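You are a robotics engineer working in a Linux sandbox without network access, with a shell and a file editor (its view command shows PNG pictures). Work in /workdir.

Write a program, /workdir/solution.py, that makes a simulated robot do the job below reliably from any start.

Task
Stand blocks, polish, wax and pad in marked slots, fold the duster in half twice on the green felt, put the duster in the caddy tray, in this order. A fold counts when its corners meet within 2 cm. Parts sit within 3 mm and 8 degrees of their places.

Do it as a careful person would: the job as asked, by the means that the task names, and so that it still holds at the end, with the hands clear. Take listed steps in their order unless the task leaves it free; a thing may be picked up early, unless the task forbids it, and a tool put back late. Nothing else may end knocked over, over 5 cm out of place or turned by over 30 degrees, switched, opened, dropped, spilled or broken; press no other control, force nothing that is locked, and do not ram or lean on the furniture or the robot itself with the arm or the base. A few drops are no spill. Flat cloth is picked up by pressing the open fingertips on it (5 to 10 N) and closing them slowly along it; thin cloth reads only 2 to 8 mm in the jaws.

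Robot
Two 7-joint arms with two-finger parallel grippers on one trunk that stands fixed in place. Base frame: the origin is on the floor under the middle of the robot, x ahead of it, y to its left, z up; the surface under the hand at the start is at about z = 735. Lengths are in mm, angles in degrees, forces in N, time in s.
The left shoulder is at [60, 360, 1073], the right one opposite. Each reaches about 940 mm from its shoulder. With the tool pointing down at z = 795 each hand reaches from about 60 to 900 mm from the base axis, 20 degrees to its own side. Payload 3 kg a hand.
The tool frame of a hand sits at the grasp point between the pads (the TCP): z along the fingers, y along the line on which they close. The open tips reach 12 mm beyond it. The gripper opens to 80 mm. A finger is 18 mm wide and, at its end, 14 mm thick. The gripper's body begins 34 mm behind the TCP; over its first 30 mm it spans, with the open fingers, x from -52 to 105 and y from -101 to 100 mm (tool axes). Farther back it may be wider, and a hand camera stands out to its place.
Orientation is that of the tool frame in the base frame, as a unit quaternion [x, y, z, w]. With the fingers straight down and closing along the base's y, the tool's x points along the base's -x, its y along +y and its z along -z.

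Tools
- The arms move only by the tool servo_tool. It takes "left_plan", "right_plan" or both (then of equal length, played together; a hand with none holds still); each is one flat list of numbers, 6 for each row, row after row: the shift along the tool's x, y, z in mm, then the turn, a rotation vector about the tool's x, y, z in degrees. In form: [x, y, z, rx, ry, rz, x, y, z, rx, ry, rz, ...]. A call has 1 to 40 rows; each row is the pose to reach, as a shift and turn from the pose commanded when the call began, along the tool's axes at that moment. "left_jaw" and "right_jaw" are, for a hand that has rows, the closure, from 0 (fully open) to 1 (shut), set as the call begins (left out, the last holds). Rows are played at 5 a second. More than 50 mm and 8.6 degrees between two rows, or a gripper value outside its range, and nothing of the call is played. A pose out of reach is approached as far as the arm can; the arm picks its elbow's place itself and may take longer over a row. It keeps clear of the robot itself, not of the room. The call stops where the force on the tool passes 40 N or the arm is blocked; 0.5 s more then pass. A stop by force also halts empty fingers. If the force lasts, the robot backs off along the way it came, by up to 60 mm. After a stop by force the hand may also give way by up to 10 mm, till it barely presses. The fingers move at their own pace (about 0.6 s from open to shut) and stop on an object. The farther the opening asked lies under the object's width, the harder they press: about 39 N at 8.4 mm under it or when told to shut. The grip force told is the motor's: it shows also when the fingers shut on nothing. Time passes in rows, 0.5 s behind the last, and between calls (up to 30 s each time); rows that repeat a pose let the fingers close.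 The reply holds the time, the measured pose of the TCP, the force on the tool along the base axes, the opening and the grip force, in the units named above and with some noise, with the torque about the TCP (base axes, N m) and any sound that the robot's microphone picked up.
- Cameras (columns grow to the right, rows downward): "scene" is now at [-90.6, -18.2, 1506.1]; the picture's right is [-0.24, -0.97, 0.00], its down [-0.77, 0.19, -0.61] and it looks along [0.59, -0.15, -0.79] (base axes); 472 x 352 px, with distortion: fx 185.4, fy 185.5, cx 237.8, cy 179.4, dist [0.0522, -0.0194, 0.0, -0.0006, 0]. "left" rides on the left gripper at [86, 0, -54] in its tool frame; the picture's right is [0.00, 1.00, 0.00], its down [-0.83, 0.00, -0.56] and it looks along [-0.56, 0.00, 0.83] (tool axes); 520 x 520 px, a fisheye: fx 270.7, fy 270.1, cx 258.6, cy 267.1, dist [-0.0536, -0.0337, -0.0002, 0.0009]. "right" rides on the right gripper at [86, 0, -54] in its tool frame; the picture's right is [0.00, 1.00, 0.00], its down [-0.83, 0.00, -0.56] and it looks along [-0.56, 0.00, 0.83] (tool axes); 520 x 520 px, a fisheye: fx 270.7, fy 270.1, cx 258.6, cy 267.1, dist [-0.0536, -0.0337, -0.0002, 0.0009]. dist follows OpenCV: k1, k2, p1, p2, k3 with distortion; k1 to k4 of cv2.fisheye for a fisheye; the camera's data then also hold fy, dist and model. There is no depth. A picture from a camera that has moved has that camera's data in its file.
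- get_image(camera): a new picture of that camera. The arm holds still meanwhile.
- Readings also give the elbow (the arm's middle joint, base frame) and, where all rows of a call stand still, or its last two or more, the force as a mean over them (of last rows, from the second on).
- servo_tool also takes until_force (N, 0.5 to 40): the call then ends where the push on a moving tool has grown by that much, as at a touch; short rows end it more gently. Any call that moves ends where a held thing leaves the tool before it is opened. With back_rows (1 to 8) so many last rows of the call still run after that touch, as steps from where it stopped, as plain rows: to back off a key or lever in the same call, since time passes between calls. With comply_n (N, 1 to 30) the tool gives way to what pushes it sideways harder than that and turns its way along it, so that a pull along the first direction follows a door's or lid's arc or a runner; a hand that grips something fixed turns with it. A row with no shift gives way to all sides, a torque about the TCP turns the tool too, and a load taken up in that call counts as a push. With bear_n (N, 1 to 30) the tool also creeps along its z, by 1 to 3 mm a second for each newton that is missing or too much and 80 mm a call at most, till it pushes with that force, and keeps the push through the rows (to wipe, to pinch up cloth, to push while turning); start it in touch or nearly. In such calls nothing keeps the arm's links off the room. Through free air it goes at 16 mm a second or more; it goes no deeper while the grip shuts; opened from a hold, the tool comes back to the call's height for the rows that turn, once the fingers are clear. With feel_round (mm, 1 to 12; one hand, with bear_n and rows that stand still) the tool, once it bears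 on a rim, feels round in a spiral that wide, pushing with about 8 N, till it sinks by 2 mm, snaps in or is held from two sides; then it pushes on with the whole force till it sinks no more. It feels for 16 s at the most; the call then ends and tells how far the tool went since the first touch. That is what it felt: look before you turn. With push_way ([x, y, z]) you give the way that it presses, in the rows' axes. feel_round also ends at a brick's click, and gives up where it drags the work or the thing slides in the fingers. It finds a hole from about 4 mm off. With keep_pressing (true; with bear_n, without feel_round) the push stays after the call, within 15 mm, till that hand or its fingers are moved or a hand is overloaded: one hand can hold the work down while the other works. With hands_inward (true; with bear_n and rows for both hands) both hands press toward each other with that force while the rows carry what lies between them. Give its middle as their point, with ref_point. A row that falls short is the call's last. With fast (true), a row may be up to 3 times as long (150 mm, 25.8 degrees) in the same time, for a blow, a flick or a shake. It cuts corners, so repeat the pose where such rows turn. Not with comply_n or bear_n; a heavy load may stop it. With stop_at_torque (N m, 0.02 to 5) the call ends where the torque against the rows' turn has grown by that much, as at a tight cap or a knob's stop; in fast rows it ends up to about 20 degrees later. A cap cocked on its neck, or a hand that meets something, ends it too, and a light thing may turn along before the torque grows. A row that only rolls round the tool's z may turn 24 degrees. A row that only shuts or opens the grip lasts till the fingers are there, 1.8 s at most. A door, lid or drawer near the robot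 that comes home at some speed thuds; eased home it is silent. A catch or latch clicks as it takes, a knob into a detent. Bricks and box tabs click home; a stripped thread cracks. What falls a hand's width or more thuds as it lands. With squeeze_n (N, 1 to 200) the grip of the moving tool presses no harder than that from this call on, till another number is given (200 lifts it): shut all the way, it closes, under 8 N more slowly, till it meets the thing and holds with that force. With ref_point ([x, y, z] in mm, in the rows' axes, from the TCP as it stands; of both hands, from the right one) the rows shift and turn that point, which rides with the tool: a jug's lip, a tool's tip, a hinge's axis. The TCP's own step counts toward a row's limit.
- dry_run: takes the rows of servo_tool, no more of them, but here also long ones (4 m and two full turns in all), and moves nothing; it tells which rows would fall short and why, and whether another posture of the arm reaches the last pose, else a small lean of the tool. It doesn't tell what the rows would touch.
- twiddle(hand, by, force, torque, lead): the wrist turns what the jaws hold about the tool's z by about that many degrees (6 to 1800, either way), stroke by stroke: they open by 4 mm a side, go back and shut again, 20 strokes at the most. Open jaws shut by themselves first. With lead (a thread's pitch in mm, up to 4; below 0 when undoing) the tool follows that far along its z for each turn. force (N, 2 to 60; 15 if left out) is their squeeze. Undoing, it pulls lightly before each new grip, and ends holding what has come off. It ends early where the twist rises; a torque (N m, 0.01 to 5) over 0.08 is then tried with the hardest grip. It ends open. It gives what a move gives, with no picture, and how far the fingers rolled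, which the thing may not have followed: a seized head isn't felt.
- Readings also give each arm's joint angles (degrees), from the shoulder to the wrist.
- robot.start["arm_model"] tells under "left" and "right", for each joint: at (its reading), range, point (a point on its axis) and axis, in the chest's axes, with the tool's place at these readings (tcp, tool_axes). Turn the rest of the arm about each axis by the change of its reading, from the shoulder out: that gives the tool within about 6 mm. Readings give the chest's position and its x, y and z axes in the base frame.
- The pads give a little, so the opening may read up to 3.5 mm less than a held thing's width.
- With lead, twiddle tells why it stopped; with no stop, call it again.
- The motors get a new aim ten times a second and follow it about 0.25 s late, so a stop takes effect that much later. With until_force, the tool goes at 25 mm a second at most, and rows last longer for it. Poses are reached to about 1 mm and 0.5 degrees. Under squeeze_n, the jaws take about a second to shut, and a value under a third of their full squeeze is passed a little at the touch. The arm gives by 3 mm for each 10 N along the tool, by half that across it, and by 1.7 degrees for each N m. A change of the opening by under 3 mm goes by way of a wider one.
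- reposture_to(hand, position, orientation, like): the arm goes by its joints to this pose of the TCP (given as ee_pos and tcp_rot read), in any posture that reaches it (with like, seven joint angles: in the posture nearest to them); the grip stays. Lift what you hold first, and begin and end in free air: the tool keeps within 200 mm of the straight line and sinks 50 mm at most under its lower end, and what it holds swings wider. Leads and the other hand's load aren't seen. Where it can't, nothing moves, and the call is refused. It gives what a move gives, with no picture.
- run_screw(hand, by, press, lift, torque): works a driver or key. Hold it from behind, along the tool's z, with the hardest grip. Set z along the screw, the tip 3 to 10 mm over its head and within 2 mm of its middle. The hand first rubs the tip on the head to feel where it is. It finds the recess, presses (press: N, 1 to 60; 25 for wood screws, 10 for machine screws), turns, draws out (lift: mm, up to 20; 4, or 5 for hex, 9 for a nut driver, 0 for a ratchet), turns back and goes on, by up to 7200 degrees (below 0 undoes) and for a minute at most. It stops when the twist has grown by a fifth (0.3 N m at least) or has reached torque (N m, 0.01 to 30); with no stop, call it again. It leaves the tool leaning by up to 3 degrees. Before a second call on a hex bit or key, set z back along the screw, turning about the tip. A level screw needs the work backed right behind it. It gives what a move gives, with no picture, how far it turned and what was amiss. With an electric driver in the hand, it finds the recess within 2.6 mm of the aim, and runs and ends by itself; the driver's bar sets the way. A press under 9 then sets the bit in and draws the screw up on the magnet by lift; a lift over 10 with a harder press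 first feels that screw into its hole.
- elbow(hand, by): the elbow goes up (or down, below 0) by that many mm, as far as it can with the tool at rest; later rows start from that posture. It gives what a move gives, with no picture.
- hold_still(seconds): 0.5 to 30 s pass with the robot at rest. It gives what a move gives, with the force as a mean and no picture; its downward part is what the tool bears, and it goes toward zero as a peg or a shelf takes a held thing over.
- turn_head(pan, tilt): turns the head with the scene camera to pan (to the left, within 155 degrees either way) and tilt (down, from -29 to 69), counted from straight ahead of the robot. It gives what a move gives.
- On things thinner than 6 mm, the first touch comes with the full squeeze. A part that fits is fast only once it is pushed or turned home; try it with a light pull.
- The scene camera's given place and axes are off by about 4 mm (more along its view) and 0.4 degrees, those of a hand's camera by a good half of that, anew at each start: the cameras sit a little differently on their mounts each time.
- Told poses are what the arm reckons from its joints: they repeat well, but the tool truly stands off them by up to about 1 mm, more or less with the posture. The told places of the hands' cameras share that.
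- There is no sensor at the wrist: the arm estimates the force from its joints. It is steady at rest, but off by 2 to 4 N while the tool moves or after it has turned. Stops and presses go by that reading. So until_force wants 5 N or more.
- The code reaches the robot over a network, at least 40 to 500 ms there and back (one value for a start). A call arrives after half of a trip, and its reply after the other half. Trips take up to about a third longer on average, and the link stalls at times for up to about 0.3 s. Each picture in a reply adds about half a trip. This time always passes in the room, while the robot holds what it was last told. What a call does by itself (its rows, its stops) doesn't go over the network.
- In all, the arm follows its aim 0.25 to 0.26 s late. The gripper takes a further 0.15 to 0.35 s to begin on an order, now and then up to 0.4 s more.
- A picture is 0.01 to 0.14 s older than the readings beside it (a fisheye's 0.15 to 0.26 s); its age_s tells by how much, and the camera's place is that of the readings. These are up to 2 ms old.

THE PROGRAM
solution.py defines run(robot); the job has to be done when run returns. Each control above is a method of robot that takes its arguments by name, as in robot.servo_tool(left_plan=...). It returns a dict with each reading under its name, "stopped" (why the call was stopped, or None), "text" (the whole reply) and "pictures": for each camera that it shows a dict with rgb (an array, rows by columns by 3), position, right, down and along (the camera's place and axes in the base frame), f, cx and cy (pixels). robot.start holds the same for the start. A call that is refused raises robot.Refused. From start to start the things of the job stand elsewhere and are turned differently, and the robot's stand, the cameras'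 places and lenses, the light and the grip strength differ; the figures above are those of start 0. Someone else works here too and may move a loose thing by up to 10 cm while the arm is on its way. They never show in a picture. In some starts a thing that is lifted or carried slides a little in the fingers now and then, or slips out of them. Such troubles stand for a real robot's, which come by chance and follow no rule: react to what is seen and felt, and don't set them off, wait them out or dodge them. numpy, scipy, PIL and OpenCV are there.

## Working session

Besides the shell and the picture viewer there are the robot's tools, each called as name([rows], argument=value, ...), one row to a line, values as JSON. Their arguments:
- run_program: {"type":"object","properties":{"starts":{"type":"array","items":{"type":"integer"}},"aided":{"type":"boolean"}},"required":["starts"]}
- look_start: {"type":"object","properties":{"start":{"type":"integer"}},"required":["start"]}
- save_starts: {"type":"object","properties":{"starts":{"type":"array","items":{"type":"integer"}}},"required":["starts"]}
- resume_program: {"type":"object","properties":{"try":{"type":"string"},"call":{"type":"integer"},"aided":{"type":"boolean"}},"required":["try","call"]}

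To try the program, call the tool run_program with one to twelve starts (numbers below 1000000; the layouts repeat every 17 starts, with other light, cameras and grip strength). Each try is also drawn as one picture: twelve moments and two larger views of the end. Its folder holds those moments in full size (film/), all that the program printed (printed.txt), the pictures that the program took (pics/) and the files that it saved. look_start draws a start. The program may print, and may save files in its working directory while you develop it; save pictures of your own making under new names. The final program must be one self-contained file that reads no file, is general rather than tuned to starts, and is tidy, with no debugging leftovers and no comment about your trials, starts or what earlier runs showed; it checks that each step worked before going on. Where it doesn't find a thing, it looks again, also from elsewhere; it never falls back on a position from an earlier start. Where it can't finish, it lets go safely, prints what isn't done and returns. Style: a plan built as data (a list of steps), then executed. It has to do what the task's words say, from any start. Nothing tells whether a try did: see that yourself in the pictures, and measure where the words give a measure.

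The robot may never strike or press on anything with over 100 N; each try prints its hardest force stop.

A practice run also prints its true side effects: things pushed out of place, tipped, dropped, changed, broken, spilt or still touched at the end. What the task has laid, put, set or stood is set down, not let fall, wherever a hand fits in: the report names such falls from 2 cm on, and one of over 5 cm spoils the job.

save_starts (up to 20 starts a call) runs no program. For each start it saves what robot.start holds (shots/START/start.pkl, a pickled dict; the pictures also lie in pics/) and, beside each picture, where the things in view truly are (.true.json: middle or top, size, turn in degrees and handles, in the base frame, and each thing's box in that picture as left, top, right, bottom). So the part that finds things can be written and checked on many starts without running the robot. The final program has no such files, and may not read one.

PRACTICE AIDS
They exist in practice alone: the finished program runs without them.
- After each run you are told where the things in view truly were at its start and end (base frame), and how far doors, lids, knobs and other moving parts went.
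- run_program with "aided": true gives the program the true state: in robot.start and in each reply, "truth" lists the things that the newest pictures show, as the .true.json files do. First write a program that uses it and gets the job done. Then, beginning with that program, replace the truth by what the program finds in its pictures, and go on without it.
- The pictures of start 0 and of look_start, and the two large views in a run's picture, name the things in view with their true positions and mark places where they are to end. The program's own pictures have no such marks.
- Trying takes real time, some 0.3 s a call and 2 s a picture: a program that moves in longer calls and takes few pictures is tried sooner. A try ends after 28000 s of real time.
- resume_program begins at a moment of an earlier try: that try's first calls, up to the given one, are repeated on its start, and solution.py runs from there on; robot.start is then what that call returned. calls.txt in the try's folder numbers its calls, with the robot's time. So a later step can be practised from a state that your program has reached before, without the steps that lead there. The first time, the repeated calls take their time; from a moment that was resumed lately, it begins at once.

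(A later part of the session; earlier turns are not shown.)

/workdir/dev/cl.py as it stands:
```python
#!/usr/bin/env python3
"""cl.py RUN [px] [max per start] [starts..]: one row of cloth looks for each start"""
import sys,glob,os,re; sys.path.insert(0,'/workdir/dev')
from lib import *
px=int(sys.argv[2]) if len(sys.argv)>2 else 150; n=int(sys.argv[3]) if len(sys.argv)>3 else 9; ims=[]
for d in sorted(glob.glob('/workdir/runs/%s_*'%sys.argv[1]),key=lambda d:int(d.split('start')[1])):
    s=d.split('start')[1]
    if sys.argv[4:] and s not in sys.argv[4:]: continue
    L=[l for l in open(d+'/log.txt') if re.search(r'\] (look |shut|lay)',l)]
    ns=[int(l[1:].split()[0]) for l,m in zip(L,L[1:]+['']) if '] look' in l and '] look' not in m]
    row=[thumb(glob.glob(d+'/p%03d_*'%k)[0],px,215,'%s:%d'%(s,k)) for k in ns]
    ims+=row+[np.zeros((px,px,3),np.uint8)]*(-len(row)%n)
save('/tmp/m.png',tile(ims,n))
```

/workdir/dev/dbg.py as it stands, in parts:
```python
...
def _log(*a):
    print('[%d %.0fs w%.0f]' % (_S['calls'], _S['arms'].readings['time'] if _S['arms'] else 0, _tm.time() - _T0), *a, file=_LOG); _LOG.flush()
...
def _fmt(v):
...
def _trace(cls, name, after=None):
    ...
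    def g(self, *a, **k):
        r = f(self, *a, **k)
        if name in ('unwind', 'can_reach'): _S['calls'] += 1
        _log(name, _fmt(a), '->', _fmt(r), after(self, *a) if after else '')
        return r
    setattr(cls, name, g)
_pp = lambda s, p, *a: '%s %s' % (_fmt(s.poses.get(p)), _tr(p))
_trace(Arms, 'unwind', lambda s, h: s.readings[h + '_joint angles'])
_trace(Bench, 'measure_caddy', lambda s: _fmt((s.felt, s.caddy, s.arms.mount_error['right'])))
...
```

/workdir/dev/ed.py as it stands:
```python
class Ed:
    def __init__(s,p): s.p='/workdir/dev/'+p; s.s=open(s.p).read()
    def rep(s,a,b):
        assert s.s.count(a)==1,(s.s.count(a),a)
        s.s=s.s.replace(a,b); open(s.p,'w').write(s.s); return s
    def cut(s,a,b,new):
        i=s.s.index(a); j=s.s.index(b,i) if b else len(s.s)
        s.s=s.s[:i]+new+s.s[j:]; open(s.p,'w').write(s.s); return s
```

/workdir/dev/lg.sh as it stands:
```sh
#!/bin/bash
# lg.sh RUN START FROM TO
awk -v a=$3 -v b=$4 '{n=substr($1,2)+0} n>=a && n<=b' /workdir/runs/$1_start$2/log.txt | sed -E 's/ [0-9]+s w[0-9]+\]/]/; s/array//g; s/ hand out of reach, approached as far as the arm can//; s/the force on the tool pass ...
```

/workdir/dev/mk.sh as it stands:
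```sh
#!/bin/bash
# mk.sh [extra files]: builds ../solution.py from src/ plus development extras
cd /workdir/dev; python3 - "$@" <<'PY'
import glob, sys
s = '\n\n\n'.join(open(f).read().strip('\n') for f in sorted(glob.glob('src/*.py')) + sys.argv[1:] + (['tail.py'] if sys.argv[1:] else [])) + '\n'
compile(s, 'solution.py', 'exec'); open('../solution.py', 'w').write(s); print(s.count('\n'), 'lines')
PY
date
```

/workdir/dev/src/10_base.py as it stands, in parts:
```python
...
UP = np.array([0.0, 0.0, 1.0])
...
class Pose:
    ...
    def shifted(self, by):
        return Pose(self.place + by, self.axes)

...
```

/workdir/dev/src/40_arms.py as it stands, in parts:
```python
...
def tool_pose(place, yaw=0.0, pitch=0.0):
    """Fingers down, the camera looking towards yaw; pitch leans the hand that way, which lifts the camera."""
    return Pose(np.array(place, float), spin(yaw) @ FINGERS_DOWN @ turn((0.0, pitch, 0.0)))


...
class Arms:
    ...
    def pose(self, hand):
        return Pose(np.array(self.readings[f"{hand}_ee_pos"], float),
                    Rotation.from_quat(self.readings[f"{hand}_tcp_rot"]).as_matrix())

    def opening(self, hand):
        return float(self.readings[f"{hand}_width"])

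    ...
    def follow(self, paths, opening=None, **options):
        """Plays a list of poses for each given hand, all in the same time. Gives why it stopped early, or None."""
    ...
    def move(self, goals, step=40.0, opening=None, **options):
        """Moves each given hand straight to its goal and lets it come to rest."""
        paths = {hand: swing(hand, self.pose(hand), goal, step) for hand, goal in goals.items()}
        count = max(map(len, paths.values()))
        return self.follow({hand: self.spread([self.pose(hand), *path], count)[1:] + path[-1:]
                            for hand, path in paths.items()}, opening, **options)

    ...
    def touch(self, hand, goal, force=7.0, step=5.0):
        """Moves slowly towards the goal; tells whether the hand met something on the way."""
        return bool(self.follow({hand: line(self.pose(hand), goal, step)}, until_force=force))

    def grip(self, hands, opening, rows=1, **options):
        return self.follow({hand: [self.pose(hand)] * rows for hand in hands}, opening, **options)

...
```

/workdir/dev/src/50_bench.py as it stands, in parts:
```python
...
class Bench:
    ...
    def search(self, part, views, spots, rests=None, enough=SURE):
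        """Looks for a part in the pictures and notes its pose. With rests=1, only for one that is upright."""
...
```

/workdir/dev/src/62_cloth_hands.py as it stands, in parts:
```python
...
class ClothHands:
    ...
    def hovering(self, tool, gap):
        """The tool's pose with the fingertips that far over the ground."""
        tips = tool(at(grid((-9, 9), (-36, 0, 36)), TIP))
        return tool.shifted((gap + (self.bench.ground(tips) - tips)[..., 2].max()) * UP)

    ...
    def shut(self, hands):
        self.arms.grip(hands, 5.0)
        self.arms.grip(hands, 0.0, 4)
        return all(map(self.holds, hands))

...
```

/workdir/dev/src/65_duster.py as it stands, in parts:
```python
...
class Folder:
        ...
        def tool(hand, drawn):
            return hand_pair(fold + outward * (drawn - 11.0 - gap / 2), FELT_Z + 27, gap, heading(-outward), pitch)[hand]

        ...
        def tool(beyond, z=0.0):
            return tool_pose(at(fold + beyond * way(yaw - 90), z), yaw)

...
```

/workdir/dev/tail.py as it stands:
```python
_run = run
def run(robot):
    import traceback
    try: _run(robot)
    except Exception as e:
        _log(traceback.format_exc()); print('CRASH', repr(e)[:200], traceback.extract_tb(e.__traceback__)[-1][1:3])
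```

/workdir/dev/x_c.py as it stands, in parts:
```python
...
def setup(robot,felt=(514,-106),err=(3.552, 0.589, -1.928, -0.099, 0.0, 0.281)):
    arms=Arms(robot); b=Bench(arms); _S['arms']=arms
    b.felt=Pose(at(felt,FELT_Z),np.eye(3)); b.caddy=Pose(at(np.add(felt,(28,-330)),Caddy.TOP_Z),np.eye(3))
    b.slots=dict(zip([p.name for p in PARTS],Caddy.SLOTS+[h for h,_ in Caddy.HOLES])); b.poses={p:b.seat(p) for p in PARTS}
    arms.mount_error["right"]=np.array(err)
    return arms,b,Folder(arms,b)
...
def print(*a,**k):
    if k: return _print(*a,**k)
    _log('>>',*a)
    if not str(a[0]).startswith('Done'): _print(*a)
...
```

View /tmp/m.png

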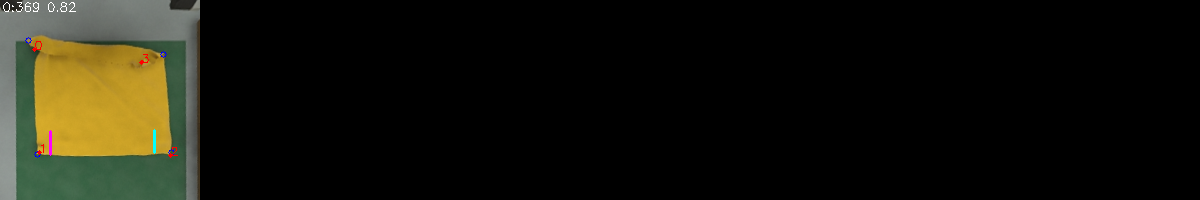

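run_program(starts=[34,35,36,37,38,39,41,42,44,45,46,50], aided=true)

```text
start 34: the program ran to its end; ended at 868 s after 402 calls; force stops 7, the hardest at 40 N; side effects: none; picture: runs/058_start34/film.png
truly, at the start (base frame, mm): purple sanding block middle [532.0, -40.0, 767.0], turned 147.0 degrees; red sanding block middle [501.0, 110.0, 765.0], turned -5.0 degrees; orange sanding block middle [480.0, -145.0, 767.0], turned -20.0 degrees; green sanding block middle [601.0, 94.0, 765.0], turned -21.0 degrees; blue sanding block middle [357.0, 90.0, 765.0], turned 53.0 degrees; polish bottle middle [425.0, 128.0, 782.0], turned 83.0 degrees; wax tin middle [379.0, -54.0, 764.0], turned 166.0 degrees; buffing pad middle [454.0, 64.0, 773.0], turned -90.0 degrees; duster middle [707.0, 128.0, 750.0], its own corners [[655.0, 195.0, 736.0], [723.0, 233.0, 741.0], [724.0, 43.0, 736.0], [643.0, 49.0, 736.0]], 29% lying open; green felt top [514.0, -156.0, 737.0], turned 90.0 degrees; caddy tray top [626.0, -486.0, 741.0], turned -90.0 degrees; finishing caddy middle [542.0, -486.0, 752.0], turned -90.0 degrees
truly, at the end (base frame, mm): purple sanding block middle [393.0, -392.0, 773.0], turned 90.0 degrees; red sanding block middle [393.0, -439.0, 773.0], turned -90.0 degrees; orange sanding block middle [391.0, -486.0, 773.0], turned -90.0 degrees; green sanding block middle [392.0, -533.0, 773.0], turned -90.0 degrees; blue sanding block middle [393.0, -580.0, 773.0], turned 90.0 degrees; polish bottle middle [471.0, -409.0, 790.0], turned 83.0 degrees; wax tin middle [472.0, -486.0, 770.0], turned 166.0 degrees; buffing pad middle [471.0, -564.0, 781.0], turned -89.0 degrees; duster middle [561.0, -137.0, 739.0], its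 own corners [[659.0, -280.0, 770.0], [660.0, -9.0, 748.0], [423.0, 0.0, 759.0], [423.0, -265.0, 738.0]], 84% lying open; green felt top [514.0, -156.0, 737.0], turned 90.0 degrees; caddy tray top [626.0, -486.0, 741.0], turned -90.0 degrees; finishing caddy middle [542.0, -486.0, 752.0], turned -90.0 degrees
CRASH TimeoutError('cloth time limit') (2101, '_guard')

start 35: the program ran to its end; ended at 282 s after 149 calls; force stops 0; side effects: none; picture: runs/058_start35/film.png
truly, at the start (base frame, mm): purple sanding block middle [453.0, 259.0, 765.0], turned 79.0 degrees; red sanding block middle [464.0, 142.0, 765.0], turned 8.0 degrees; orange sanding block middle [413.0, -77.0, 767.0], turned -95.0 degrees; green sanding block middle [396.0, 45.0, 767.0], turned -146.0 degrees; blue sanding block middle [422.0, -21.0, 767.0], turned 113.0 degrees; polish bottle middle [375.0, 228.0, 782.0], turned 15.0 degrees; wax tin middle [539.0, 147.0, 762.0], turned 169.0 degrees; buffing pad middle [395.0, 139.0, 773.0], turned -69.0 degrees; duster middle [753.0, 128.0, 753.0], its own corners [[717.0, 229.0, 738.0], [801.0, 218.0, 747.0], [753.0, 29.0, 736.0], [654.0, 111.0, 736.0]], 25% lying open; green felt top [514.0, -106.0, 737.0], turned 90.0 degrees; caddy tray top [626.0, -436.0, 741.0], turned -90.0 degrees; finishing caddy middle [542.0, -436.0, 752.0], turned -90.0 degrees
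truly, at the end (base frame, mm): purple sanding block middle [392.0, -342.0, 773.0], turned 90.0 degrees; red sanding block middle [392.0, -389.0, 773.0], turned -90.0 degrees; orange sanding block middle [392.0, -436.0, 773.0], turned -90.0 degrees; green sanding block middle [393.0, -482.0, 773.0], turned 90.0 degrees; blue sanding block middle [392.0, -530.0, 773.0], turned 90.0 degrees; polish bottle middle [471.0, -358.0, 790.0], turned 11.0 degrees; wax tin middle [539.0, 147.0, 762.0], turned 169.0 degrees; buffing pad middle [395.0, 139.0, 773.0], turned -69.0 degrees; duster middle [753.0, 128.0, 753.0], its own corners [[717.0, 229.0, 738.0], [801.0, 218.0, 747.0], [753.0, 29.0, 736.0], [654.0, 111.0, 736.0]], 25% lying open; green felt top [514.0, -106.0, 737.0], turned 90.0 degrees; caddy tray top [626.0, -436.0, 741.0], turned -90.0 degrees; finishing caddy middle [542.0, -436.0, 752.0], turned -90.0 degrees
CRASH TypeError('<lambda>() takes 2 positional arguments but 3 were given') (2047, 'g')

start 36: the program ran to its end; ended at 202 s after 90 calls; force stops 0; side effects: none; picture: runs/058_start36/film.png
truly, at the start (base frame, mm): purple sanding block middle [501.0, -39.0, 767.0], turned -116.0 degrees; red sanding block middle [495.0, 107.0, 765.0], turned 143.0 degrees; orange sanding block middle [694.0, -54.0, 767.0], turned -133.0 degrees; green sanding block middle [432.0, 131.0, 765.0], turned -3.0 degrees; blue sanding block middle [377.0, 137.0, 765.0], turned -162.0 degrees; polish bottle middle [534.0, 186.0, 782.0], turned -176.0 degrees; wax tin middle [466.0, 273.0, 762.0], turned -158.0 degrees; buffing pad middle [555.0, 27.0, 775.0], turned -104.0 degrees; duster middle [803.0, 161.0, 752.0], its own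 corners [[732.0, 242.0, 736.0], [822.0, 263.0, 744.0], [817.0, 66.0, 736.0], [710.0, 168.0, 741.0]], 28% lying open; green felt top [564.0, -106.0, 737.0], turned 90.0 degrees; caddy tray top [676.0, -436.0, 741.0], turned -90.0 degrees; finishing caddy middle [592.0, -436.0, 752.0], turned -90.0 degrees
truly, at the end (base frame, mm): purple sanding block middle [441.0, -341.0, 773.0], turned -90.0 degrees; red sanding block middle [495.0, 107.0, 765.0], turned 143.0 degrees; orange sanding block middle [442.0, -436.0, 773.0], turned -90.0 degrees; green sanding block middle [442.0, -483.0, 773.0], turned -90.0 degrees; blue sanding block middle [443.0, -530.0, 773.0], turned -90.0 degrees; polish bottle middle [534.0, 186.0, 782.0], turned -176.0 degrees; wax tin middle [466.0, 273.0, 762.0], turned -158.0 degrees; buffing pad middle [555.0, 27.0, 775.0], turned -104.0 degrees; duster middle [803.0, 161.0, 752.0], its own corners [[732.0, 242.0, 736.0], [822.0, 263.0, 744.0], [817.0, 66.0, 736.0], [710.0, 168.0, 741.0]], 28% lying open; green felt top [564.0, -106.0, 737.0], turned 90.0 degrees; caddy tray top [676.0, -436.0, 741.0], turned -90.0 degrees; finishing caddy middle [592.0, -436.0, 752.0], turned -90.0 degrees
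CRASH TypeError('<lambda>() takes 2 positional arguments but 3 were given') (2047, 'g')

start 37: the program ran to its end; ended at 280 s after 145 calls; force stops 0; side effects: none; picture: runs/058_start37/film.png
truly, at the start (base frame, mm): purple sanding block middle [643.0, -58.0, 767.0], turned 175.0 degrees; red sanding block middle [353.0, 168.0, 765.0], turned 54.0 degrees; orange sanding block middle [430.0, 109.0, 765.0], turned 38.0 degrees; green sanding block middle [441.0, 188.0, 765.0], turned -105.0 degrees; blue sanding block middle [364.0, 78.0, 765.0], turned 165.0 degrees; polish bottle middle [544.0, 196.0, 782.0], turned 39.0 degrees; wax tin middle [499.0, 101.0, 762.0], turned 86.0 degrees; buffing pad middle [536.0, -92.0, 775.0], turned 122.0 degrees; duster middle [754.0, 56.0, 752.0], its own corners [[688.0, 139.0, 739.0], [772.0, 150.0, 736.0], [756.0, -31.0, 736.0], [670.0, 10.0, 738.0]], 26% lying open; green felt top [514.0, -156.0, 737.0], turned 90.0 degrees; caddy tray top [626.0, -486.0, 741.0], turned -90.0 degrees; finishing caddy middle [542.0, -486.0, 752.0], turned -90.0 degrees
truly, at the end (base frame, mm): purple sanding block middle [393.0, -392.0, 773.0], turned 90.0 degrees; red sanding block middle [393.0, -439.0, 773.0], turned 90.0 degrees; orange sanding block middle [392.0, -485.0, 773.0], turned 90.0 degrees; green sanding block middle [392.0, -533.0, 773.0], turned -90.0 degrees; blue sanding block middle [393.0, -580.0, 773.0], turned 91.0 degrees; polish bottle middle [470.0, -408.0, 790.0], turned 38.0 degrees; wax tin middle [471.0, -486.0, 770.0], turned 87.0 degrees; buffing pad middle [536.0, -92.0, 775.0], turned 122.0 degrees; duster middle [754.0, 56.0, 752.0], its own corners [[688.0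, 139.0, 739.0], [772.0, 150.0, 736.0], [756.0, -31.0, 736.0], [670.0, 10.0, 738.0]], 26% lying open; green felt top [514.0, -156.0, 737.0], turned 90.0 degrees; caddy tray top [626.0, -486.0, 741.0], turned -90.0 degrees; finishing caddy middle [542.0, -486.0, 752.0], turned -90.0 degrees
CRASH TypeError('<lambda>() takes 2 positional arguments but 3 were given') (2047, 'g')

start 38: the program ran to its end; ended at 212 s after 97 calls; force stops 0; side effects: none; picture: runs/058_start38/film.png
truly, at the start (base frame, mm): purple sanding block middle [336.0, 137.0, 765.0], turned 4.0 degrees; red sanding block middle [459.0, 110.0, 765.0], turned 147.0 degrees; orange sanding block middle [533.0, 113.0, 765.0], turned 74.0 degrees; green sanding block middle [307.0, 223.0, 765.0], turned -150.0 degrees; blue sanding block middle [397.0, 117.0, 765.0], turned 22.0 degrees; polish bottle middle [421.0, 239.0, 782.0], turned 91.0 degrees; wax tin middle [535.0, 170.0, 762.0], turned -102.0 degrees; buffing pad middle [352.0, 28.0, 775.0], turned 10.0 degrees; duster middle [670.0, 108.0, 751.0], its own corners [[597.0, 179.0, 740.0], [685.0, 197.0, 736.0], [668.0, 49.0, 736.0], [594.0, 54.0, 738.0]], 24% lying open; green felt top [464.0, -106.0, 737.0], turned 90.0 degrees; caddy tray top [576.0, -436.0, 741.0], turned -90.0 degrees; finishing caddy middle [492.0, -436.0, 752.0], turned -90.0 degrees
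truly, at the end (base frame, mm): purple sanding block middle [342.0, -341.0, 773.0], turned -90.0 degrees; red sanding block middle [342.0, -389.0, 773.0], turned 90.0 degrees; orange sanding block middle [494.0, -13.0, 767.0], turned 60.0 degrees; green sanding block middle [342.0, -483.0, 773.0], turned 90.0 degrees; blue sanding block middle [342.0, -530.0, 773.0], turned -90.0 degrees; polish bottle middle [421.0, 239.0, 782.0], turned 91.0 degrees; wax tin middle [535.0, 170.0, 762.0], turned -102.0 degrees; buffing pad middle [352.0, 28.0, 775.0], turned 10.0 degrees; duster middle [670.0, 108.0, 751.0], its own corners [[597.0, 179.0, 740.0], [685.0, 197.0, 736.0], [668.0, 49.0, 736.0], [594.0, 54.0, 738.0]], 24% lying open; green felt top [464.0, -106.0, 737.0], turned 90.0 degrees; caddy tray top [576.0, -436.0, 741.0], turned -90.0 degrees; finishing caddy middle [492.0, -436.0, 752.0], turned -90.0 degrees
CRASH TypeError('<lambda>() takes 2 positional arguments but 3 were given') (2047, 'g')

start 39: the program ran to its end; ended at 151 s after 75 calls; force stops 0; side effects: none; picture: runs/058_start39/film.png
truly, at the start (base frame, mm): purple sanding block middle [350.0, 288.0, 765.0], turned 142.0 degrees; red sanding block middle [363.0, 6.0, 767.0], turned -131.0 degrees; orange sanding block middle [386.0, 96.0, 767.0], turned -68.0 degrees; green sanding block middle [445.0, 261.0, 765.0], turned -101.0 degrees; blue sanding block middle [362.0, 212.0, 765.0], turned -18.0 degrees; polish bottle middle [569.0, 281.0, 782.0], turned -148.0 degrees; wax tin middle [550.0, 202.0, 762.0], turned 34.0 degrees; buffing pad middle [416.0, 202.0, 773.0], turned -87.0 degrees; duster middle [731.0, 172.0, 750.0], its own corners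 [[668.0, 202.0, 736.0], [706.0, 272.0, 741.0], [779.0, 92.0, 736.0], [670.0, 134.0, 736.0]], 26% lying open; green felt top [514.0, -56.0, 737.0], turned 90.0 degrees; caddy tray top [626.0, -386.0, 741.0], turned -90.0 degrees; finishing caddy middle [542.0, -386.0, 752.0], turned -90.0 degrees
truly, at the end (base frame, mm): purple sanding block middle [350.0, 288.0, 765.0], turned 142.0 degrees; red sanding block middle [392.0, -339.0, 773.0], turned -90.0 degrees; orange sanding block middle [392.0, -386.0, 773.0], turned -90.0 degrees; green sanding block middle [392.0, -433.0, 773.0], turned -90.0 degrees; blue sanding block middle [395.0, 65.0, 767.0], turned -31.0 degrees; polish bottle middle [569.0, 281.0, 782.0], turned -148.0 degrees; wax tin middle [550.0, 202.0, 762.0], turned 34.0 degrees; buffing pad middle [416.0, 202.0, 773.0], turned -87.0 degrees; duster middle [731.0, 172.0, 750.0], its own corners [[668.0, 202.0, 736.0], [706.0, 272.0, 741.0], [779.0, 92.0, 736.0], [670.0, 134.0, 736.0]], 26% lying open; green felt top [514.0, -56.0, 737.0], turned 90.0 degrees; caddy tray top [626.0, -386.0, 741.0], turned -90.0 degrees; finishing caddy middle [542.0, -386.0, 752.0], turned -90.0 degrees
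CRASH TypeError('<lambda>() takes 2 positional arguments but 3 were given') (2047, 'g')

start 41: the program ran to its end; ended at 138 s after 74 calls; force stops 0; side effects: none; picture: runs/058_start41/film.png
truly, at the start (base frame, mm): purple sanding block middle [439.0, 9.0, 767.0], turned 112.0 degrees; red sanding block middle [386.0, 312.0, 765.0], turned -84.0 degrees; orange sanding block middle [430.0, 191.0, 765.0], turned 70.0 degrees; green sanding block middle [613.0, 90.0, 767.0], turned 9.0 degrees; blue sanding block middle [402.0, 254.0, 765.0], turned 56.0 degrees; polish bottle middle [506.0, 222.0, 782.0], turned -86.0 degrees; wax tin middle [485.0, 295.0, 762.0], turned -162.0 degrees; buffing pad middle [403.0, 74.0, 775.0], turned 58.0 degrees; duster middle [738.0, 214.0, 750.0], its own corners [[668.0, 256.0, 736.0], [725.0, 311.0, 736.0], [766.0, 134.0, 736.0], [676.0, 130.0, 736.0]], 25% lying open; green felt top [514.0, -56.0, 737.0], turned 90.0 degrees; caddy tray top [626.0, -386.0, 741.0], turned -90.0 degrees; finishing caddy middle [542.0, -386.0, 752.0], turned -90.0 degrees; door lever middle [922.0, 512.0, 1021.0], turned to -0.0 degrees (shut 0.0, open 40.0)
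truly, at the end (base frame, mm): purple sanding block middle [439.0, 9.0, 767.0], turned 112.0 degrees; red sanding block middle [386.0, 312.0, 765.0], turned -84.0 degrees; orange sanding block middle [392.0, -386.0, 773.0], turned 90.0 degrees; green sanding block middle [392.0, -433.0, 773.0], turned -90.0 degrees; blue sanding block middle [392.0, -480.0, 773.0], turned 90.0 degrees; polish bottle middle [506.0, 222.0, 782.0], turned -86.0 degrees; wax tin middle [485.0, 295.0, 762.0], turned -162.0 degrees; buffing pad middle [403.0, 74.0, 775.0], turned 58.0 degrees; duster middle [738.0, 214.0, 750.0], its own corners [[668.0, 256.0, 736.0], [725.0, 311.0, 736.0], [766.0, 134.0, 736.0], [676.0, 130.0, 736.0]], 25% lying open; green felt top [514.0, -56.0, 737.0], turned 90.0 degrees; caddy tray top [626.0, -386.0, 741.0], turned -90.0 degrees; finishing caddy middle [542.0, -386.0, 752.0], turned -90.0 degrees
truly, parts that move: door lever turns from 0 (shut) to 40 (open) degrees: -0 at the start, -0 to -0 on the way, -0 at the end
CRASH TypeError('<lambda>() takes 2 positional arguments but 3 were given') (2047, 'g')

start 42: the program ran to its end; ended at 217 s after 108 calls; force stops 0; side effects: none; picture: runs/058_start42/film.png
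truly, at the start (base frame, mm): purple sanding block middle [515.0, 131.0, 765.0], turned 112.0 degrees; red sanding block middle [372.0, 81.0, 765.0], turned 175.0 degrees; orange sanding block middle [437.0, 70.0, 765.0], turned -103.0 degrees; green sanding block middle [461.0, -34.0, 767.0], turned 120.0 degrees; blue sanding block middle [668.0, -34.0, 767.0], turned -112.0 degrees; polish bottle middle [662.0, 186.0, 782.0], turned -52.0 degrees; wax tin middle [626.0, 94.0, 762.0], turned 32.0 degrees; buffing pad middle [567.0, -63.0, 775.0], turned 69.0 degrees; duster middle [772.0, 54.0, 752.0], its own corners [[701.0, 139.0, 745.0], [786.0, 150.0, 736.0], [789.0, -40.0, 736.0], [682.0, 39.0, 736.0]], 26% lying open; green felt top [564.0, -156.0, 737.0], turned 90.0 degrees; caddy tray top [676.0, -486.0, 741.0], turned -90.0 degrees; finishing caddy middle [592.0, -486.0, 752.0], turned -90.0 degrees
truly, at the end (base frame, mm): purple sanding block middle [442.0, -391.0, 773.0], turned 90.0 degrees; red sanding block middle [443.0, -439.0, 773.0], turned 90.0 degrees; orange sanding block middle [442.0, -486.0, 773.0], turned -90.0 degrees; green sanding block middle [442.0, -533.0, 773.0], turned 90.0 degrees; blue sanding block middle [443.0, -580.0, 773.0], turned -90.0 degrees; polish bottle middle [444.0, -36.0, 784.0], turned -53.0 degrees; wax tin middle [626.0, 94.0, 762.0], turned 32.0 degrees; buffing pad middle [567.0, -63.0, 775.0], turned 69.0 degrees; duster middle [772.0, 54.0, 752.0], its own corners [[701.0, 139.0, 745.0], [786.0, 150.0, 736.0], [789.0, -40.0, 736.0], [682.0, 39.0, 736.0]], 26% lying open; green felt top [564.0, -156.0, 737.0], turned 90.0 degrees; caddy tray top [676.0, -486.0, 741.0], turned -90.0 degrees; finishing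 caddy middle [592.0, -486.0, 752.0], turned -90.0 degrees
CRASH TypeError('<lambda>() takes 2 positional arguments but 3 were given') (2047, 'g')

start 44: the program ran to its end; ended at 132 s after 57 calls; force stops 0; side effects: none; picture: runs/058_start44/film.png
truly, at the start (base frame, mm): purple sanding block middle [474.0, 217.0, 765.0], turned -129.0 degrees; red sanding block middle [305.0, 163.0, 765.0], turned 21.0 degrees; orange sanding block middle [409.0, 230.0, 765.0], turned -162.0 degrees; green sanding block middle [359.0, 227.0, 765.0], turned 18.0 degrees; blue sanding block middle [398.0, 36.0, 767.0], turned -60.0 degrees; polish bottle middle [376.0, 148.0, 782.0], turned 29.0 degrees; wax tin middle [452.0, 148.0, 762.0], turned 79.0 degrees; buffing pad middle [557.0, -80.0, 775.0], turned 86.0 degrees; duster middle [687.0, 144.0, 752.0], its own corners [[641.0, 221.0, 737.0], [730.0, 230.0, 743.0], [677.0, 56.0, 736.0], [599.0, 133.0, 736.0]], 25% lying open; green felt top [464.0, -106.0, 737.0], turned 90.0 degrees; caddy tray top [576.0, -436.0, 741.0], turned -90.0 degrees; finishing caddy middle [492.0, -436.0, 752.0], turned -90.0 degrees
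truly, at the end (base frame, mm): purple sanding block middle [474.0, 217.0, 765.0], turned -129.0 degrees; red sanding block middle [342.0, -390.0, 773.0], turned -90.0 degrees; orange sanding block middle [429.0, 12.0, 767.0], turned -150.0 degrees; green sanding block middle [359.0, 227.0, 765.0], turned 18.0 degrees; blue sanding block middle [343.0, -530.0, 773.0], turned -90.0 degrees; polish bottle middle [376.0, 148.0, 782.0], turned 29.0 degrees; wax tin middle [452.0, 148.0, 762.0], turned 79.0 degrees; buffing pad middle [557.0, -80.0, 775.0], turned 86.0 degrees; duster middle [687.0, 144.0, 752.0], its own corners [[641.0, 221.0, 737.0], [730.0, 230.0, 743.0], [677.0, 56.0, 736.0], [599.0, 133.0, 736.0]], 25% lying open; green felt top [464.0, -106.0, 737.0], turned 90.0 degrees; caddy tray top [576.0, -436.0, 741.0], turned -90.0 degrees; finishing caddy middle [492.0, -436.0, 752.0], turned -90.0 degrees
CRASH TypeError('<lambda>() takes 2 positional arguments but 3 were given') (2047, 'g')

start 45: the program ran to its end; ended at 698 s after 342 calls; force stops 13, the hardest at 40 N; side effects: none; picture: runs/058_start45/film.png
truly, at the start (base frame, mm): purple sanding block middle [378.0, 11.0, 767.0], turned 9.0 degrees; red sanding block middle [509.0, 240.0, 765.0], turned -142.0 degrees; orange sanding block middle [416.0, 279.0, 765.0], turned 173.0 degrees; green sanding block middle [484.0, 55.0, 767.0], turned 94.0 degrees; blue sanding block middle [489.0, 173.0, 765.0], turned -102.0 degrees; polish bottle middle [570.0, 246.0, 782.0], turned -79.0 degrees; wax tin middle [401.0, 190.0, 762.0], turned 154.0 degrees; buffing pad middle [311.0, 203.0, 773.0], turned -74.0 degrees; duster middle [684.0, 224.0, 752.0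], its own corners [[620.0, 305.0, 736.0], [704.0, 322.0, 746.0], [693.0, 132.0, 736.0], [584.0, 206.0, 736.0]], 26% lying open; green felt top [464.0, -56.0, 737.0], turned 90.0 degrees; caddy tray top [576.0, -386.0, 741.0], turned -90.0 degrees; finishing caddy middle [492.0, -386.0, 752.0], turned -90.0 degrees
truly, at the end (base frame, mm): purple sanding block middle [341.0, -292.0, 773.0], turned -90.0 degrees; red sanding block middle [342.0, -339.0, 773.0], turned 90.0 degrees; orange sanding block middle [342.0, -386.0, 773.0], turned 90.0 degrees; green sanding block middle [341.0, -433.0, 773.0], turned 90.0 degrees; blue sanding block middle [342.0, -480.0, 773.0], turned 91.0 degrees; polish bottle middle [420.0, -309.0, 790.0], turned -78.0 degrees; wax tin middle [421.0, -386.0, 770.0], turned 133.0 degrees; buffing pad middle [421.0, -464.0, 781.0], turned -74.0 degrees; duster middle [360.0, 105.0, 752.0], its own corners [[318.0, 75.0, 738.0], [325.0, -75.0, 740.0], [369.0, 34.0, 738.0], [383.0, 285.0, 737.0]], 32% lying open; green felt top [464.0, -56.0, 737.0], turned 90.0 degrees; caddy tray top [576.0, -386.0, 741.0], turned -90.0 degrees; finishing caddy middle [492.0, -386.0, 752.0], turned -90.0 degrees
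Failed to fold the duster in half again: the corners of the second fold do not meet.
CRASH TypeError('<lambda>() takes 2 positional arguments but 3 were given') (2047, 'g')

start 46: the program ran to its end; ended at 122 s after 54 calls; force stops 0; side effects: none; picture: runs/058_start46/film.png
truly, at the start (base frame, mm): purple sanding block middle [583.0, -57.0, 767.0], turned 124.0 degrees; red sanding block middle [527.0, 90.0, 765.0], turned 53.0 degrees; orange sanding block middle [281.0, 64.0, 765.0], turned -139.0 degrees; green sanding block middle [306.0, -72.0, 767.0], turned -172.0 degrees; blue sanding block middle [435.0, 172.0, 765.0], turned -121.0 degrees; polish bottle middle [527.0, -121.0, 784.0], turned -158.0 degrees; wax tin middle [399.0, 98.0, 762.0], turned -66.0 degrees; buffing pad middle [349.0, -4.0, 775.0], turned -73.0 degrees; duster middle [718.0, 95.0, 751.0], its own corners [[634.0, 149.0, 744.0], [710.0, 194.0, 738.0], [763.0, 4.0, 736.0], [652.0, 46.0, 737.0]], 28% lying open; green felt top [464.0, -156.0, 737.0], turned 90.0 degrees; caddy tray top [576.0, -486.0, 741.0], turned -90.0 degrees; finishing caddy middle [492.0, -486.0, 752.0], turned -90.0 degrees; door lever middle [872.0, 412.0, 1021.0], turned to -0.0 degrees (shut 0.0, open 40.0)
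truly, at the end (base frame, mm): purple sanding block middle [583.0, -57.0, 767.0], turned 124.0 degrees; red sanding block middle [527.0, 90.0, 765.0], turned 53.0 degrees; orange sanding block middle [342.0, -485.0, 773.0], turned 90.0 degrees; green sanding block middle [306.0, -72.0, 767.0], turned -172.0 degrees; blue sanding block middle [342.0, -580.0, 773.0], turned -90.0 degrees; polish bottle middle [527.0, -121.0, 784.0], turned -158.0 degrees; wax tin middle [399.0, 98.0, 762.0], turned -66.0 degrees; buffing pad middle [349.0, -4.0, 775.0], turned -73.0 degrees; duster middle [718.0, 95.0, 751.0], its own corners [[634.0, 149.0, 744.0], [710.0, 194.0, 738.0], [763.0, 4.0, 736.0], [652.0, 46.0, 737.0]], 28% lying open; green felt top [464.0, -156.0, 737.0], turned 90.0 degrees; caddy tray top [576.0, -486.0, 741.0], turned -90.0 degrees; finishing caddy middle [492.0, -486.0, 752.0], turned -90.0 degrees
truly, parts that move: door lever turns from 0 (shut) to 40 (open) degrees: -0 at the start, -0 to -0 on the way, -0 at the end
CRASH TypeError('<lambda>() takes 2 positional arguments but 3 were given') (2047, 'g')

start 50: the program ran to its end; ended at 297 s after 169 calls; force stops 0; side effects: none; picture: runs/058_start50/film.png
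truly, at the start (base frame, mm): purple sanding block middle [543.0, 188.0, 765.0], turned -133.0 degrees; red sanding block middle [478.0, 225.0, 765.0], turned 26.0 degrees; orange sanding block middle [540.0, 264.0, 765.0], turned 124.0 degrees; green sanding block middle [402.0, 210.0, 765.0], turned 124.0 degrees; blue sanding block middle [736.0, 34.0, 767.0], turned -165.0 degrees; polish bottle middle [397.0, 295.0, 782.0], turned 162.0 degrees; wax tin middle [606.0, 271.0, 762.0], turned -95.0 degrees; buffing pad middle [468.0, 30.0, 775.0], turned -79.0 degrees; duster middle [809.0, 203.0, 751.0], its own corners [[741.0, 285.0, 736.0], [826.0, 294.0, 739.0], [827.0, 120.0, 736.0], [710.0, 168.0, 737.0]], 27% lying open; green felt top [564.0, -56.0, 737.0], turned 90.0 degrees; caddy tray top [676.0, -386.0, 741.0], turned -90.0 degrees; finishing caddy middle [592.0, -386.0, 752.0], turned -90.0 degrees
truly, at the end (base frame, mm): purple sanding block middle [441.0, -292.0, 773.0], turned -90.0 degrees; red sanding block middle [443.0, -339.0, 773.0], turned -90.0 degrees; orange sanding block middle [442.0, -385.0, 773.0], turned 90.0 degrees; green sanding block middle [442.0, -433.0, 773.0], turned 90.0 degrees; blue sanding block middle [442.0, -479.0, 773.0], turned -90.0 degrees; polish bottle middle [521.0, -307.0, 790.0], turned 169.0 degrees; wax tin middle [597.0, 64.0, 764.0], turned -95.0 degrees; buffing pad middle [468.0, 30.0, 775.0], turned -79.0 degrees; duster middle [809.0, 203.0, 751.0], its own corners [[741.0, 285.0, 736.0], [826.0, 294.0, 739.0], [827.0, 120.0, 736.0], [710.0, 168.0, 737.0]], 27% lying open; green felt top [564.0, -56.0, 737.0], turned 90.0 degrees; caddy tray top [676.0, -386.0, 741.0], turned -90.0 degrees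; finishing caddy middle [592.0, -386.0, 752.0], turned -90.0 degrees
CRASH TypeError('<lambda>() takes 2 positional arguments but 3 were given') (2047, 'g')
```

```bash
cd /workdir/dev; ./sm.py 058; ./cl.py 058 125 12
```

```text
058_start34 868s w2128: PARTS@171(326s) j2.3 j0.0 FORCE@209 j0.0 FORCE@219 FORCE@220 j2.0 t292 FORCE@238 j2.3/2.0 t244 j2.9/2.0 t269 j2.0 FORCE@298 FORCE@299 FORCE@300 j1.7 t348 j0.0/2.3 j2.3 t178 j1.7 j2.3 t345 j2.0/2.0 t193 CRASH@402 !@402 CRASH TimeoutError('cloth time limit') (2101, '_gu<270 323 212 268 21 196|280 358 0 243 >
058_start35 282s w403: CRASH@149 !@149 CRASH TypeError('<lambda>() takes 2 positional arg<|>
058_start36 201s w255: CRASH@90 !@90 CRASH TypeError('<lambda>() takes 2 positional arg<|>
058_start37 280s w403: CRASH@145 !@145 CRASH TypeError('<lambda>() takes 2 positional arg<|>
058_start38 212s w283: CRASH@97 !@97 CRASH TypeError('<lambda>() takes 2 positional arg<|>
058_start39 151s w212: CRASH@75 !@75 CRASH TypeError('<lambda>() takes 2 positional arg<|>
058_start41 138s w198: CRASH@74 !@74 CRASH TypeError('<lambda>() takes 2 positional arg<|>
058_start42 217s w295: CRASH@108 !@108 CRASH TypeError('<lambda>() takes 2 positional arg<|>
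058_start44 132s w174: CRASH@57 !@57 CRASH TypeError('<lambda>() takes 2 positional arg<|>
058_start45 698s w1590: PARTS@168(318s) j9.0 j1.9 t256 j1.9/1.9 t240 FLAT@232 j1.9/1.9 F1@253<10 303 293 291 281 14|145 305 151 299 > j7.0 j3.5 !@282  the corners of the second fold do not meet.<11 49 39 36 26 17|142 168 144 155 > j1.9 FORCE@307 FORCE@308 FORCE@309 j0.0 FORCE@316 FORCE@317 FORCE@318 FORCE@319 j0.0 FORCE@326 FORCE@327 FORCE@328 FORCE@329 FORCE@330 FORCE@331 j0.0 CRASH@342 !@342 CRASH TypeError('<lambda>() takes 2 positional arg<150 65 118 227 372 258|342 0 55 375 >
058_start46 122s w159: CRASH@54 !@54 CRASH TypeError('<lambda>() takes 2 positional arg<|>
058_start50 297s w421: CRASH@169 !@169 CRASH TypeError('<lambda>() takes 2 positional arg<|>
```

View /tmp/m.png

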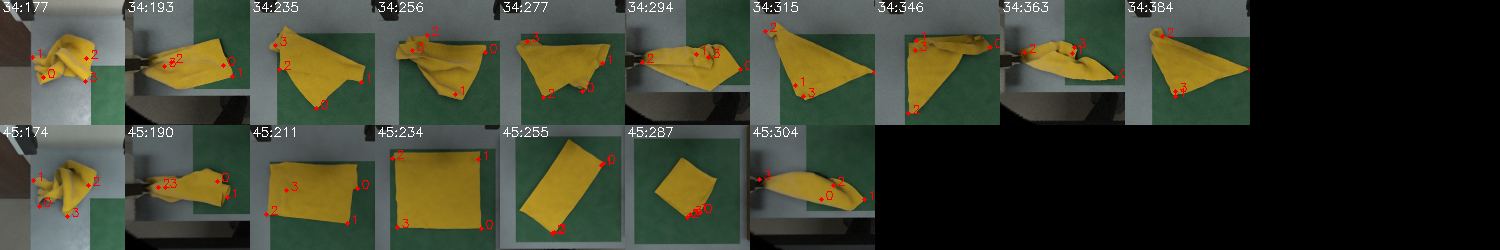

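```bash
cd /workdir/dev; python3 - <<'E'
from ed import Ed
e=Ed('dbg.py')
e.rep("        _log(name, _fmt(a), '->', _fmt(r), after(self, *a) if after else '')\n","        try: _log(name, _fmt(a), '->', _fmt(r), after(self, *a) if after else '')\n        except Exception as e: _log(name, 'tracer', repr(e))\n")
e.rep("lambda s, h: s.readings","lambda s, h, *a: s.readings")
E
python3 t9.py 250 6 058:34:235 058:34:256 058:34:315 058:34:384 058:45:211 058:45:287; ./lg.sh 058 34 235 256 200 | grep -v reach;  ./lg.sh 058 45 253 283 220
```

```text
[235] look 0.53 open 0.51 top 762.0 [[436,-110,745],[528,-267,741],[572,17,739],[658,34,737]] 01:182 02:186 12:287 03:264 13:327 23:87
[235] (528,-269)a90/1.0 (583,-280)a100/1.0 (724,0)a88/1.0 (648,58)a68/0.8 (574,15)a136/0.0 (434,-111)a89/1.0 sides [225. 313. 97. 273.] [(([648, 58]), ([ 434, -111])), (([ 434, -111]), ([ 583, -280]))
[238] stop: row 5 (right hand): F 40 N [] [655. 6. 751.] 44.1/0N [ 471. -113. 750.] 43.8/0N [ 28 52 3 90 -4 38 -109] [ -3 33 27 135 -46 20 25]
[244] shut True ([(2.3, 21.8), (2.0, 22.0)], [([655., 6., 753.]), ([ 471., -113., 753.])])
[247] stop: row 8 (left hand): touch [] [ 362. -5. 1048.] 2.3/22N [ 361. -255. 1048.] 2.0/22N
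[248] tauten 244.40 [(2.3, 22.3), (2.0, 22.1)]
[251] lay True [(2.3, 22.1), (2.0, 22.5)]
[256] look 0.47 open 0.46 top 770.0 [[653,-269,750],[512,-170,738],[718,-73,738],[661,-24,747]] 01:172 02:206 12:227 03:245 13:208 23:75
[256] (491,-194)a104/0.9 (679,-275)a61/0.5 (716,-71)a144/0.0 (712,-12)a135/0.0 (637,35)a73/0.7 (512,-116)a146/0.0 sides [272. 205. 265. 89.] [(([637, 35]), ([ 491, -194]))] 
[253] look 0.53 open 0.51 top 751.0 [[555,-179,742],[547,-173,739],[309,-2,738],[318,-10,746]] 01:10 02:303 12:293 03:291 13:281 23:14
[253] (556,-181)a90/1.0 (639,-56)a88/1.0 (392,112)a86/1.0 (307,-4)a87/0.9 sides [145. 305. 151. 299.] [(([307, -4]), ([ 556, -181]))] 
[253] >> Done: fold the duster in half.
[255] look 0.53 open 0.51 top 751.0 [[555,-179,742],[547,-173,739],[309,-2,738],[318,-10,746]] 01:10 02:303 12:293 03:291 13:281 23:14
[255] (556,-181)a91/1.0 (639,-56)a88/1.0 (393,112)a86/1.0 (312,-1)a87/0.9 sides [140. 304. 150. 299.] [(([312, -1]), ([ 556, -181]))] 
[258] reach True [([ 0.3, -0.6, 2. ])]
[265] shut True ([(7.0, 6.1)], [([508., 14., 754.])])
[269] reach True [([ 0.3, -0.5, 0.3])]
[271] shut True ([(3.5, 32.0)], [([460., -55., 762.])])
[276] lay True [(6.4, 5.0), (2.9, 31.9)]
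[282] look 0.30 open 0.29 top 757.0 [[392,-102,738],[393,-91,738],[372,-57,738],[384,-67,746]] 01:11 02:49 12:39 03:36 13:26 23:17
[282] (373,-54)a106/0.8 (396,-104)a148/0.0 (505,-159)a95/1.0 (584,-38)a90/0.9 (462,56)a90/1.0 sides [142. 168. 144. 155.] [] 
[282] >> Failed to fold the duster in half again: the corners of the second fold do not meet.
```

View /tmp/m.png

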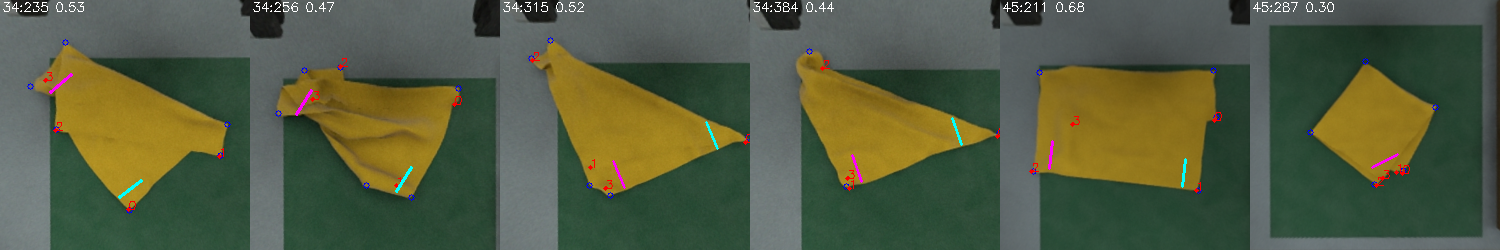

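```bash
cd /workdir/dev; python3 - <<'E'
import glob,re
for d in sorted(glob.glob('../runs/05[458]_*')):
    out=[];F=''
    for l in open(d+'/log.txt'):
        if 'passed its limit' in l: F='F'+re.search(r'\((\w)\w+ hand',l).group(1)
        if '] shut' in l:
            ps=re.findall(r'array\(\[([^\]]*)\]',l); js=re.findall(r'\(([\d.]+), [\d.]+\)',l)
            out.append(F+'+'.join('(%s)%s'%(re.sub(r'[ .]','',p),j) for p,j in zip(ps,js))); F=''
    if out: print(d[8:],' '.join(out))
E
```

```text
054_start16 (799,247,755)7.8 (468,98,754)2.3 (554,-6,757)0.0 (553,-5,753)0.0 (552,-6,752)2.0 (537,-96,753)0.0 (536,-96,753)1.6 (598,-34,755)2.7 (712,-93,754)9.8 (563,24,755)1.6 (752,-149,752)2.7 (640,-29,755)2.0 (592,-107,755)2.0 (598,-19,755)0.0 (598,-18,752)2.0
055_start0 (699,51,752)1.9 (387,-71,754)1.9 (482,-83,752)1.8 (480,-192,754)1.9 (519,-46,753)1.9 (618,-229,752)0.0 (619,-228,752)1.8 (456,-12,753)2.1 (553,-175,754)1.6 (468,-136,752)1.9 (418,-9,756)7.3
055_start12 (714,19,750)1.9 Fr(371,-69,754)0.0 Fr(370,-68,755)0.0 Fr(371,-69,755)0.0 Fr(370,-57,754)0.0 Fr(369,-58,754)1.9 (520,-35,753)2.5 (637,-230,753)10.2 (496,-6,753)0.0 (496,-5,751)2.1 (558,-144,752)1.2 Fr(441,22,751)1.9+(392,-208,751)1.9 (516,5,752)1.9+(517,-271,753)2.1
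055_start16 (778,154,751)3.1 (409,43,754)0.0 (408,43,752)1.6 (588,51,754)6.6 (540,-4,754)10.5 (562,-146,752)2.0 (564,18,753)2.0 (580,-109,752)2.0 (563,42,754)2.0 (497,70,752)2.0+(525,-138,752)2.3
055_start2 (772,161,750)2.8 (444,67,757)2.4 (611,-31,751)0.0 (610,-30,751)1.8 (523,-99,753)0.0 (522,-98,752)2.8 (598,-63,753)1.8 (658,-162,751)1.8 (577,-34,753)1.8 (533,-154,754)2.8
055_start5 (741,110,751)1.8 (404,39,753)1.8 (504,6,752)1.8 (446,55,752)1.8+(465,-100,753)2.4 (442,2,753)1.8 (410,36,754)2.1 (532,54,752)1.8 (455,43,753)1.8+(502,-153,752)1.8 (567,86,752)1.8+(559,-184,753)1.8
055_start9 (742,128,751)2.6 (406,75,753)0.0 (405,76,752)2.0 (541,56,752)0.0 (542,55,751)0.0 (544,56,751)1.8 (432,46,752)2.0+(482,-172,754)2.0 (563,113,752)2.0+(560,-162,752)2.0 (554,22,755)1.8 (434,43,754)2.0 (462,-20,753)2.0 (693,106,752)2.6
058_start34 (697,50,752)2.3 (393,-73,754)0.0 Fr(394,-73,756)0.0 Fr(393,-73,755)2.0 Fr(655,6,753)2.3+(471,-113,753)2.0 (657,-10,751)2.9+(524,-182,753)2.0 (517,-87,753)2.0 Fr(393,-128,756)1.7 (506,-79,751)0.0+(572,-239,753)2.3 (506,-79,751)2.3 (463,-22,753)1.7 (367,-117,753)2.3 (528,-71,751)2.0+(591,-243,753)2.0
058_start45 (651,182,751)9.0 (364,36,754)1.9 (492,108,753)1.9+(461,-122,754)1.9 (519,98,752)1.9+(517,-176,754)1.9 (508,14,754)7.0 (460,-55,762)3.5 (413,-72,754)1.9 Fr(323,-37,754)0.0 Fr(322,-37,756)0.0 Fr(322,-36,756)0.0
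```

```bash
cd /workdir/dev; cat > x_e.py <<'E'
def run(robot):
    arms,b,f=setup(robot,(464,-156),[0,0,0,0,0,0]); H=f.hands
    p=arms.pose('right')
    def push(): return arms.readings['right_contact_force'][2]
    def trial(tool,force,widths):
        arms.move({'right':tool.shifted(12*UP)},opening=44); arms.move({'right':tool}); zero=push(); tr=[]
        arms.touch('right',tool.shifted(-9*UP),5.0,0.5)
        for i in range(8):
            m=force-(push()-zero); tr.append((arms.pose('right').place[2],push()))
            if abs(m)<3: break
            arms.follow({'right':[arms.pose('right').shifted(-np.clip(m/15,-.6,.6)*UP)]})
        _log('press',zero,np.array(tr).round(1).tolist()); tr=[]
        for w in widths:
            arms.grip(['right'],w); tr.append((arms.pose('right').place[2],push(),arms.opening('right')))
        _log('close',np.array(tr).round(1).tolist())
        arms.move({'right':arms.pose('right').shifted(5*UP)}); H.shut(['right']); arms.grip(['right'],30,2); arms.move({'right':arms.pose('right').shifted(30*UP)})
    trial(p,8,(36,29,22))
    trial(H.hovering(tool_pose((385,-60,0),25),4),8,(36,29,22))
E
./mk.sh dbg.py x_c.py x_e.py
```

```text
2132 lines
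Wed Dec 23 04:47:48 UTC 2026
```

resume_program(try="055_start12", call=277, aided=true)

```text
start 12: the program ran to its end; ended at 546 s after 30 calls; force stops 1, the hardest at 40 N; side effects: duster is still touched; picture: runs/059_start12/film.png
truly, at the start (base frame, mm): purple sanding block middle [583.0, -57.0, 767.0], turned 124.0 degrees; red sanding block middle [527.0, 90.0, 765.0], turned 53.0 degrees; orange sanding block middle [281.0, 64.0, 765.0], turned -139.0 degrees; green sanding block middle [306.0, -72.0, 767.0], turned -172.0 degrees; blue sanding block middle [435.0, 172.0, 765.0], turned -121.0 degrees; polish bottle middle [527.0, -121.0, 784.0], turned -158.0 degrees; wax tin middle [399.0, 98.0, 762.0], turned -66.0 degrees; buffing pad middle [349.0, -4.0, 775.0], turned -73.0 degrees; duster middle [718.0, 95.0, 751.0], its own corners [[634.0, 149.0, 744.0], [710.0, 194.0, 738.0], [763.0, 4.0, 736.0], [652.0, 46.0, 737.0]], 28% lying open; green felt top [464.0, -156.0, 737.0], turned 90.0 degrees; caddy tray top [576.0, -486.0, 741.0], turned -90.0 degrees; finishing caddy middle [492.0, -486.0, 752.0], turned -90.0 degrees; door lever middle [872.0, 412.0, 1021.0], turned to -0.0 degrees (shut 0.0, open 40.0)
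truly, at the end (base frame, mm): duster middle [382.0, 56.0, 744.0], its own corners [[357.0, -39.0, 739.0], [363.0, -107.0, 739.0], [306.0, 135.0, 736.0], [424.0, 124.0, 740.0]], 42% lying open; green felt top [464.0, -156.0, 737.0], turned 90.0 degrees; finishing caddy middle [492.0, -485.0, 752.0], turned -90.0 degrees
truly, parts that move: door lever turns from 0 (shut) to 40 (open) degrees: -0 at the start, -0 to -0 on the way, -0 at the end
```

```bash
cd /workdir; cut -c1-200 runs/059*/log.txt | sed "s/'//g"
```

```text
[3 504s w20]    stop: row 11 (right hand): touch [] [372. -68. 751.] 43.9/0N
[5 506s w27] press -0.2 [[750.9, 0.1], [750.8, 1.4], [750.6, 7.1]]
[6 509s w34]    stop: row 1 (right hand): the force on the tool passed its limit at 40 N (the readings are from after the stop) [] [372. -69. 751.] 36.1/0N [ 22  19   2 158 -19   2 -47] [-87 -34 141 1
[8 513s w46] close [[751.1, -1.6, 36.1], [751.3, -1.7, 29.2], [751.4, -2.0, 22.2]]
[11 516s w54] shut False ([(0.0, 17.5)], [array([372., -68., 757.])])
[16 524s w75]    stop: row 7 (right hand): touch [] [385. -60. 752.] 43.9/0N
[22 530s w89] press -1.4 [[752.2, 0.7], [751.9, 2.7], [751.9, 1.8], [751.9, 2.7], [751.9, 2.7], [751.8, 3.5], [751.7, 5.4]]
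[25 535s w103] close [[751.7, 4.4, 35.5], [751.7, 4.6, 29.4], [751.8, 3.7, 19.8]]
[28 544s w126] shut True ([(1.8, 21.8)], [array([384., -60., 755.])])
```

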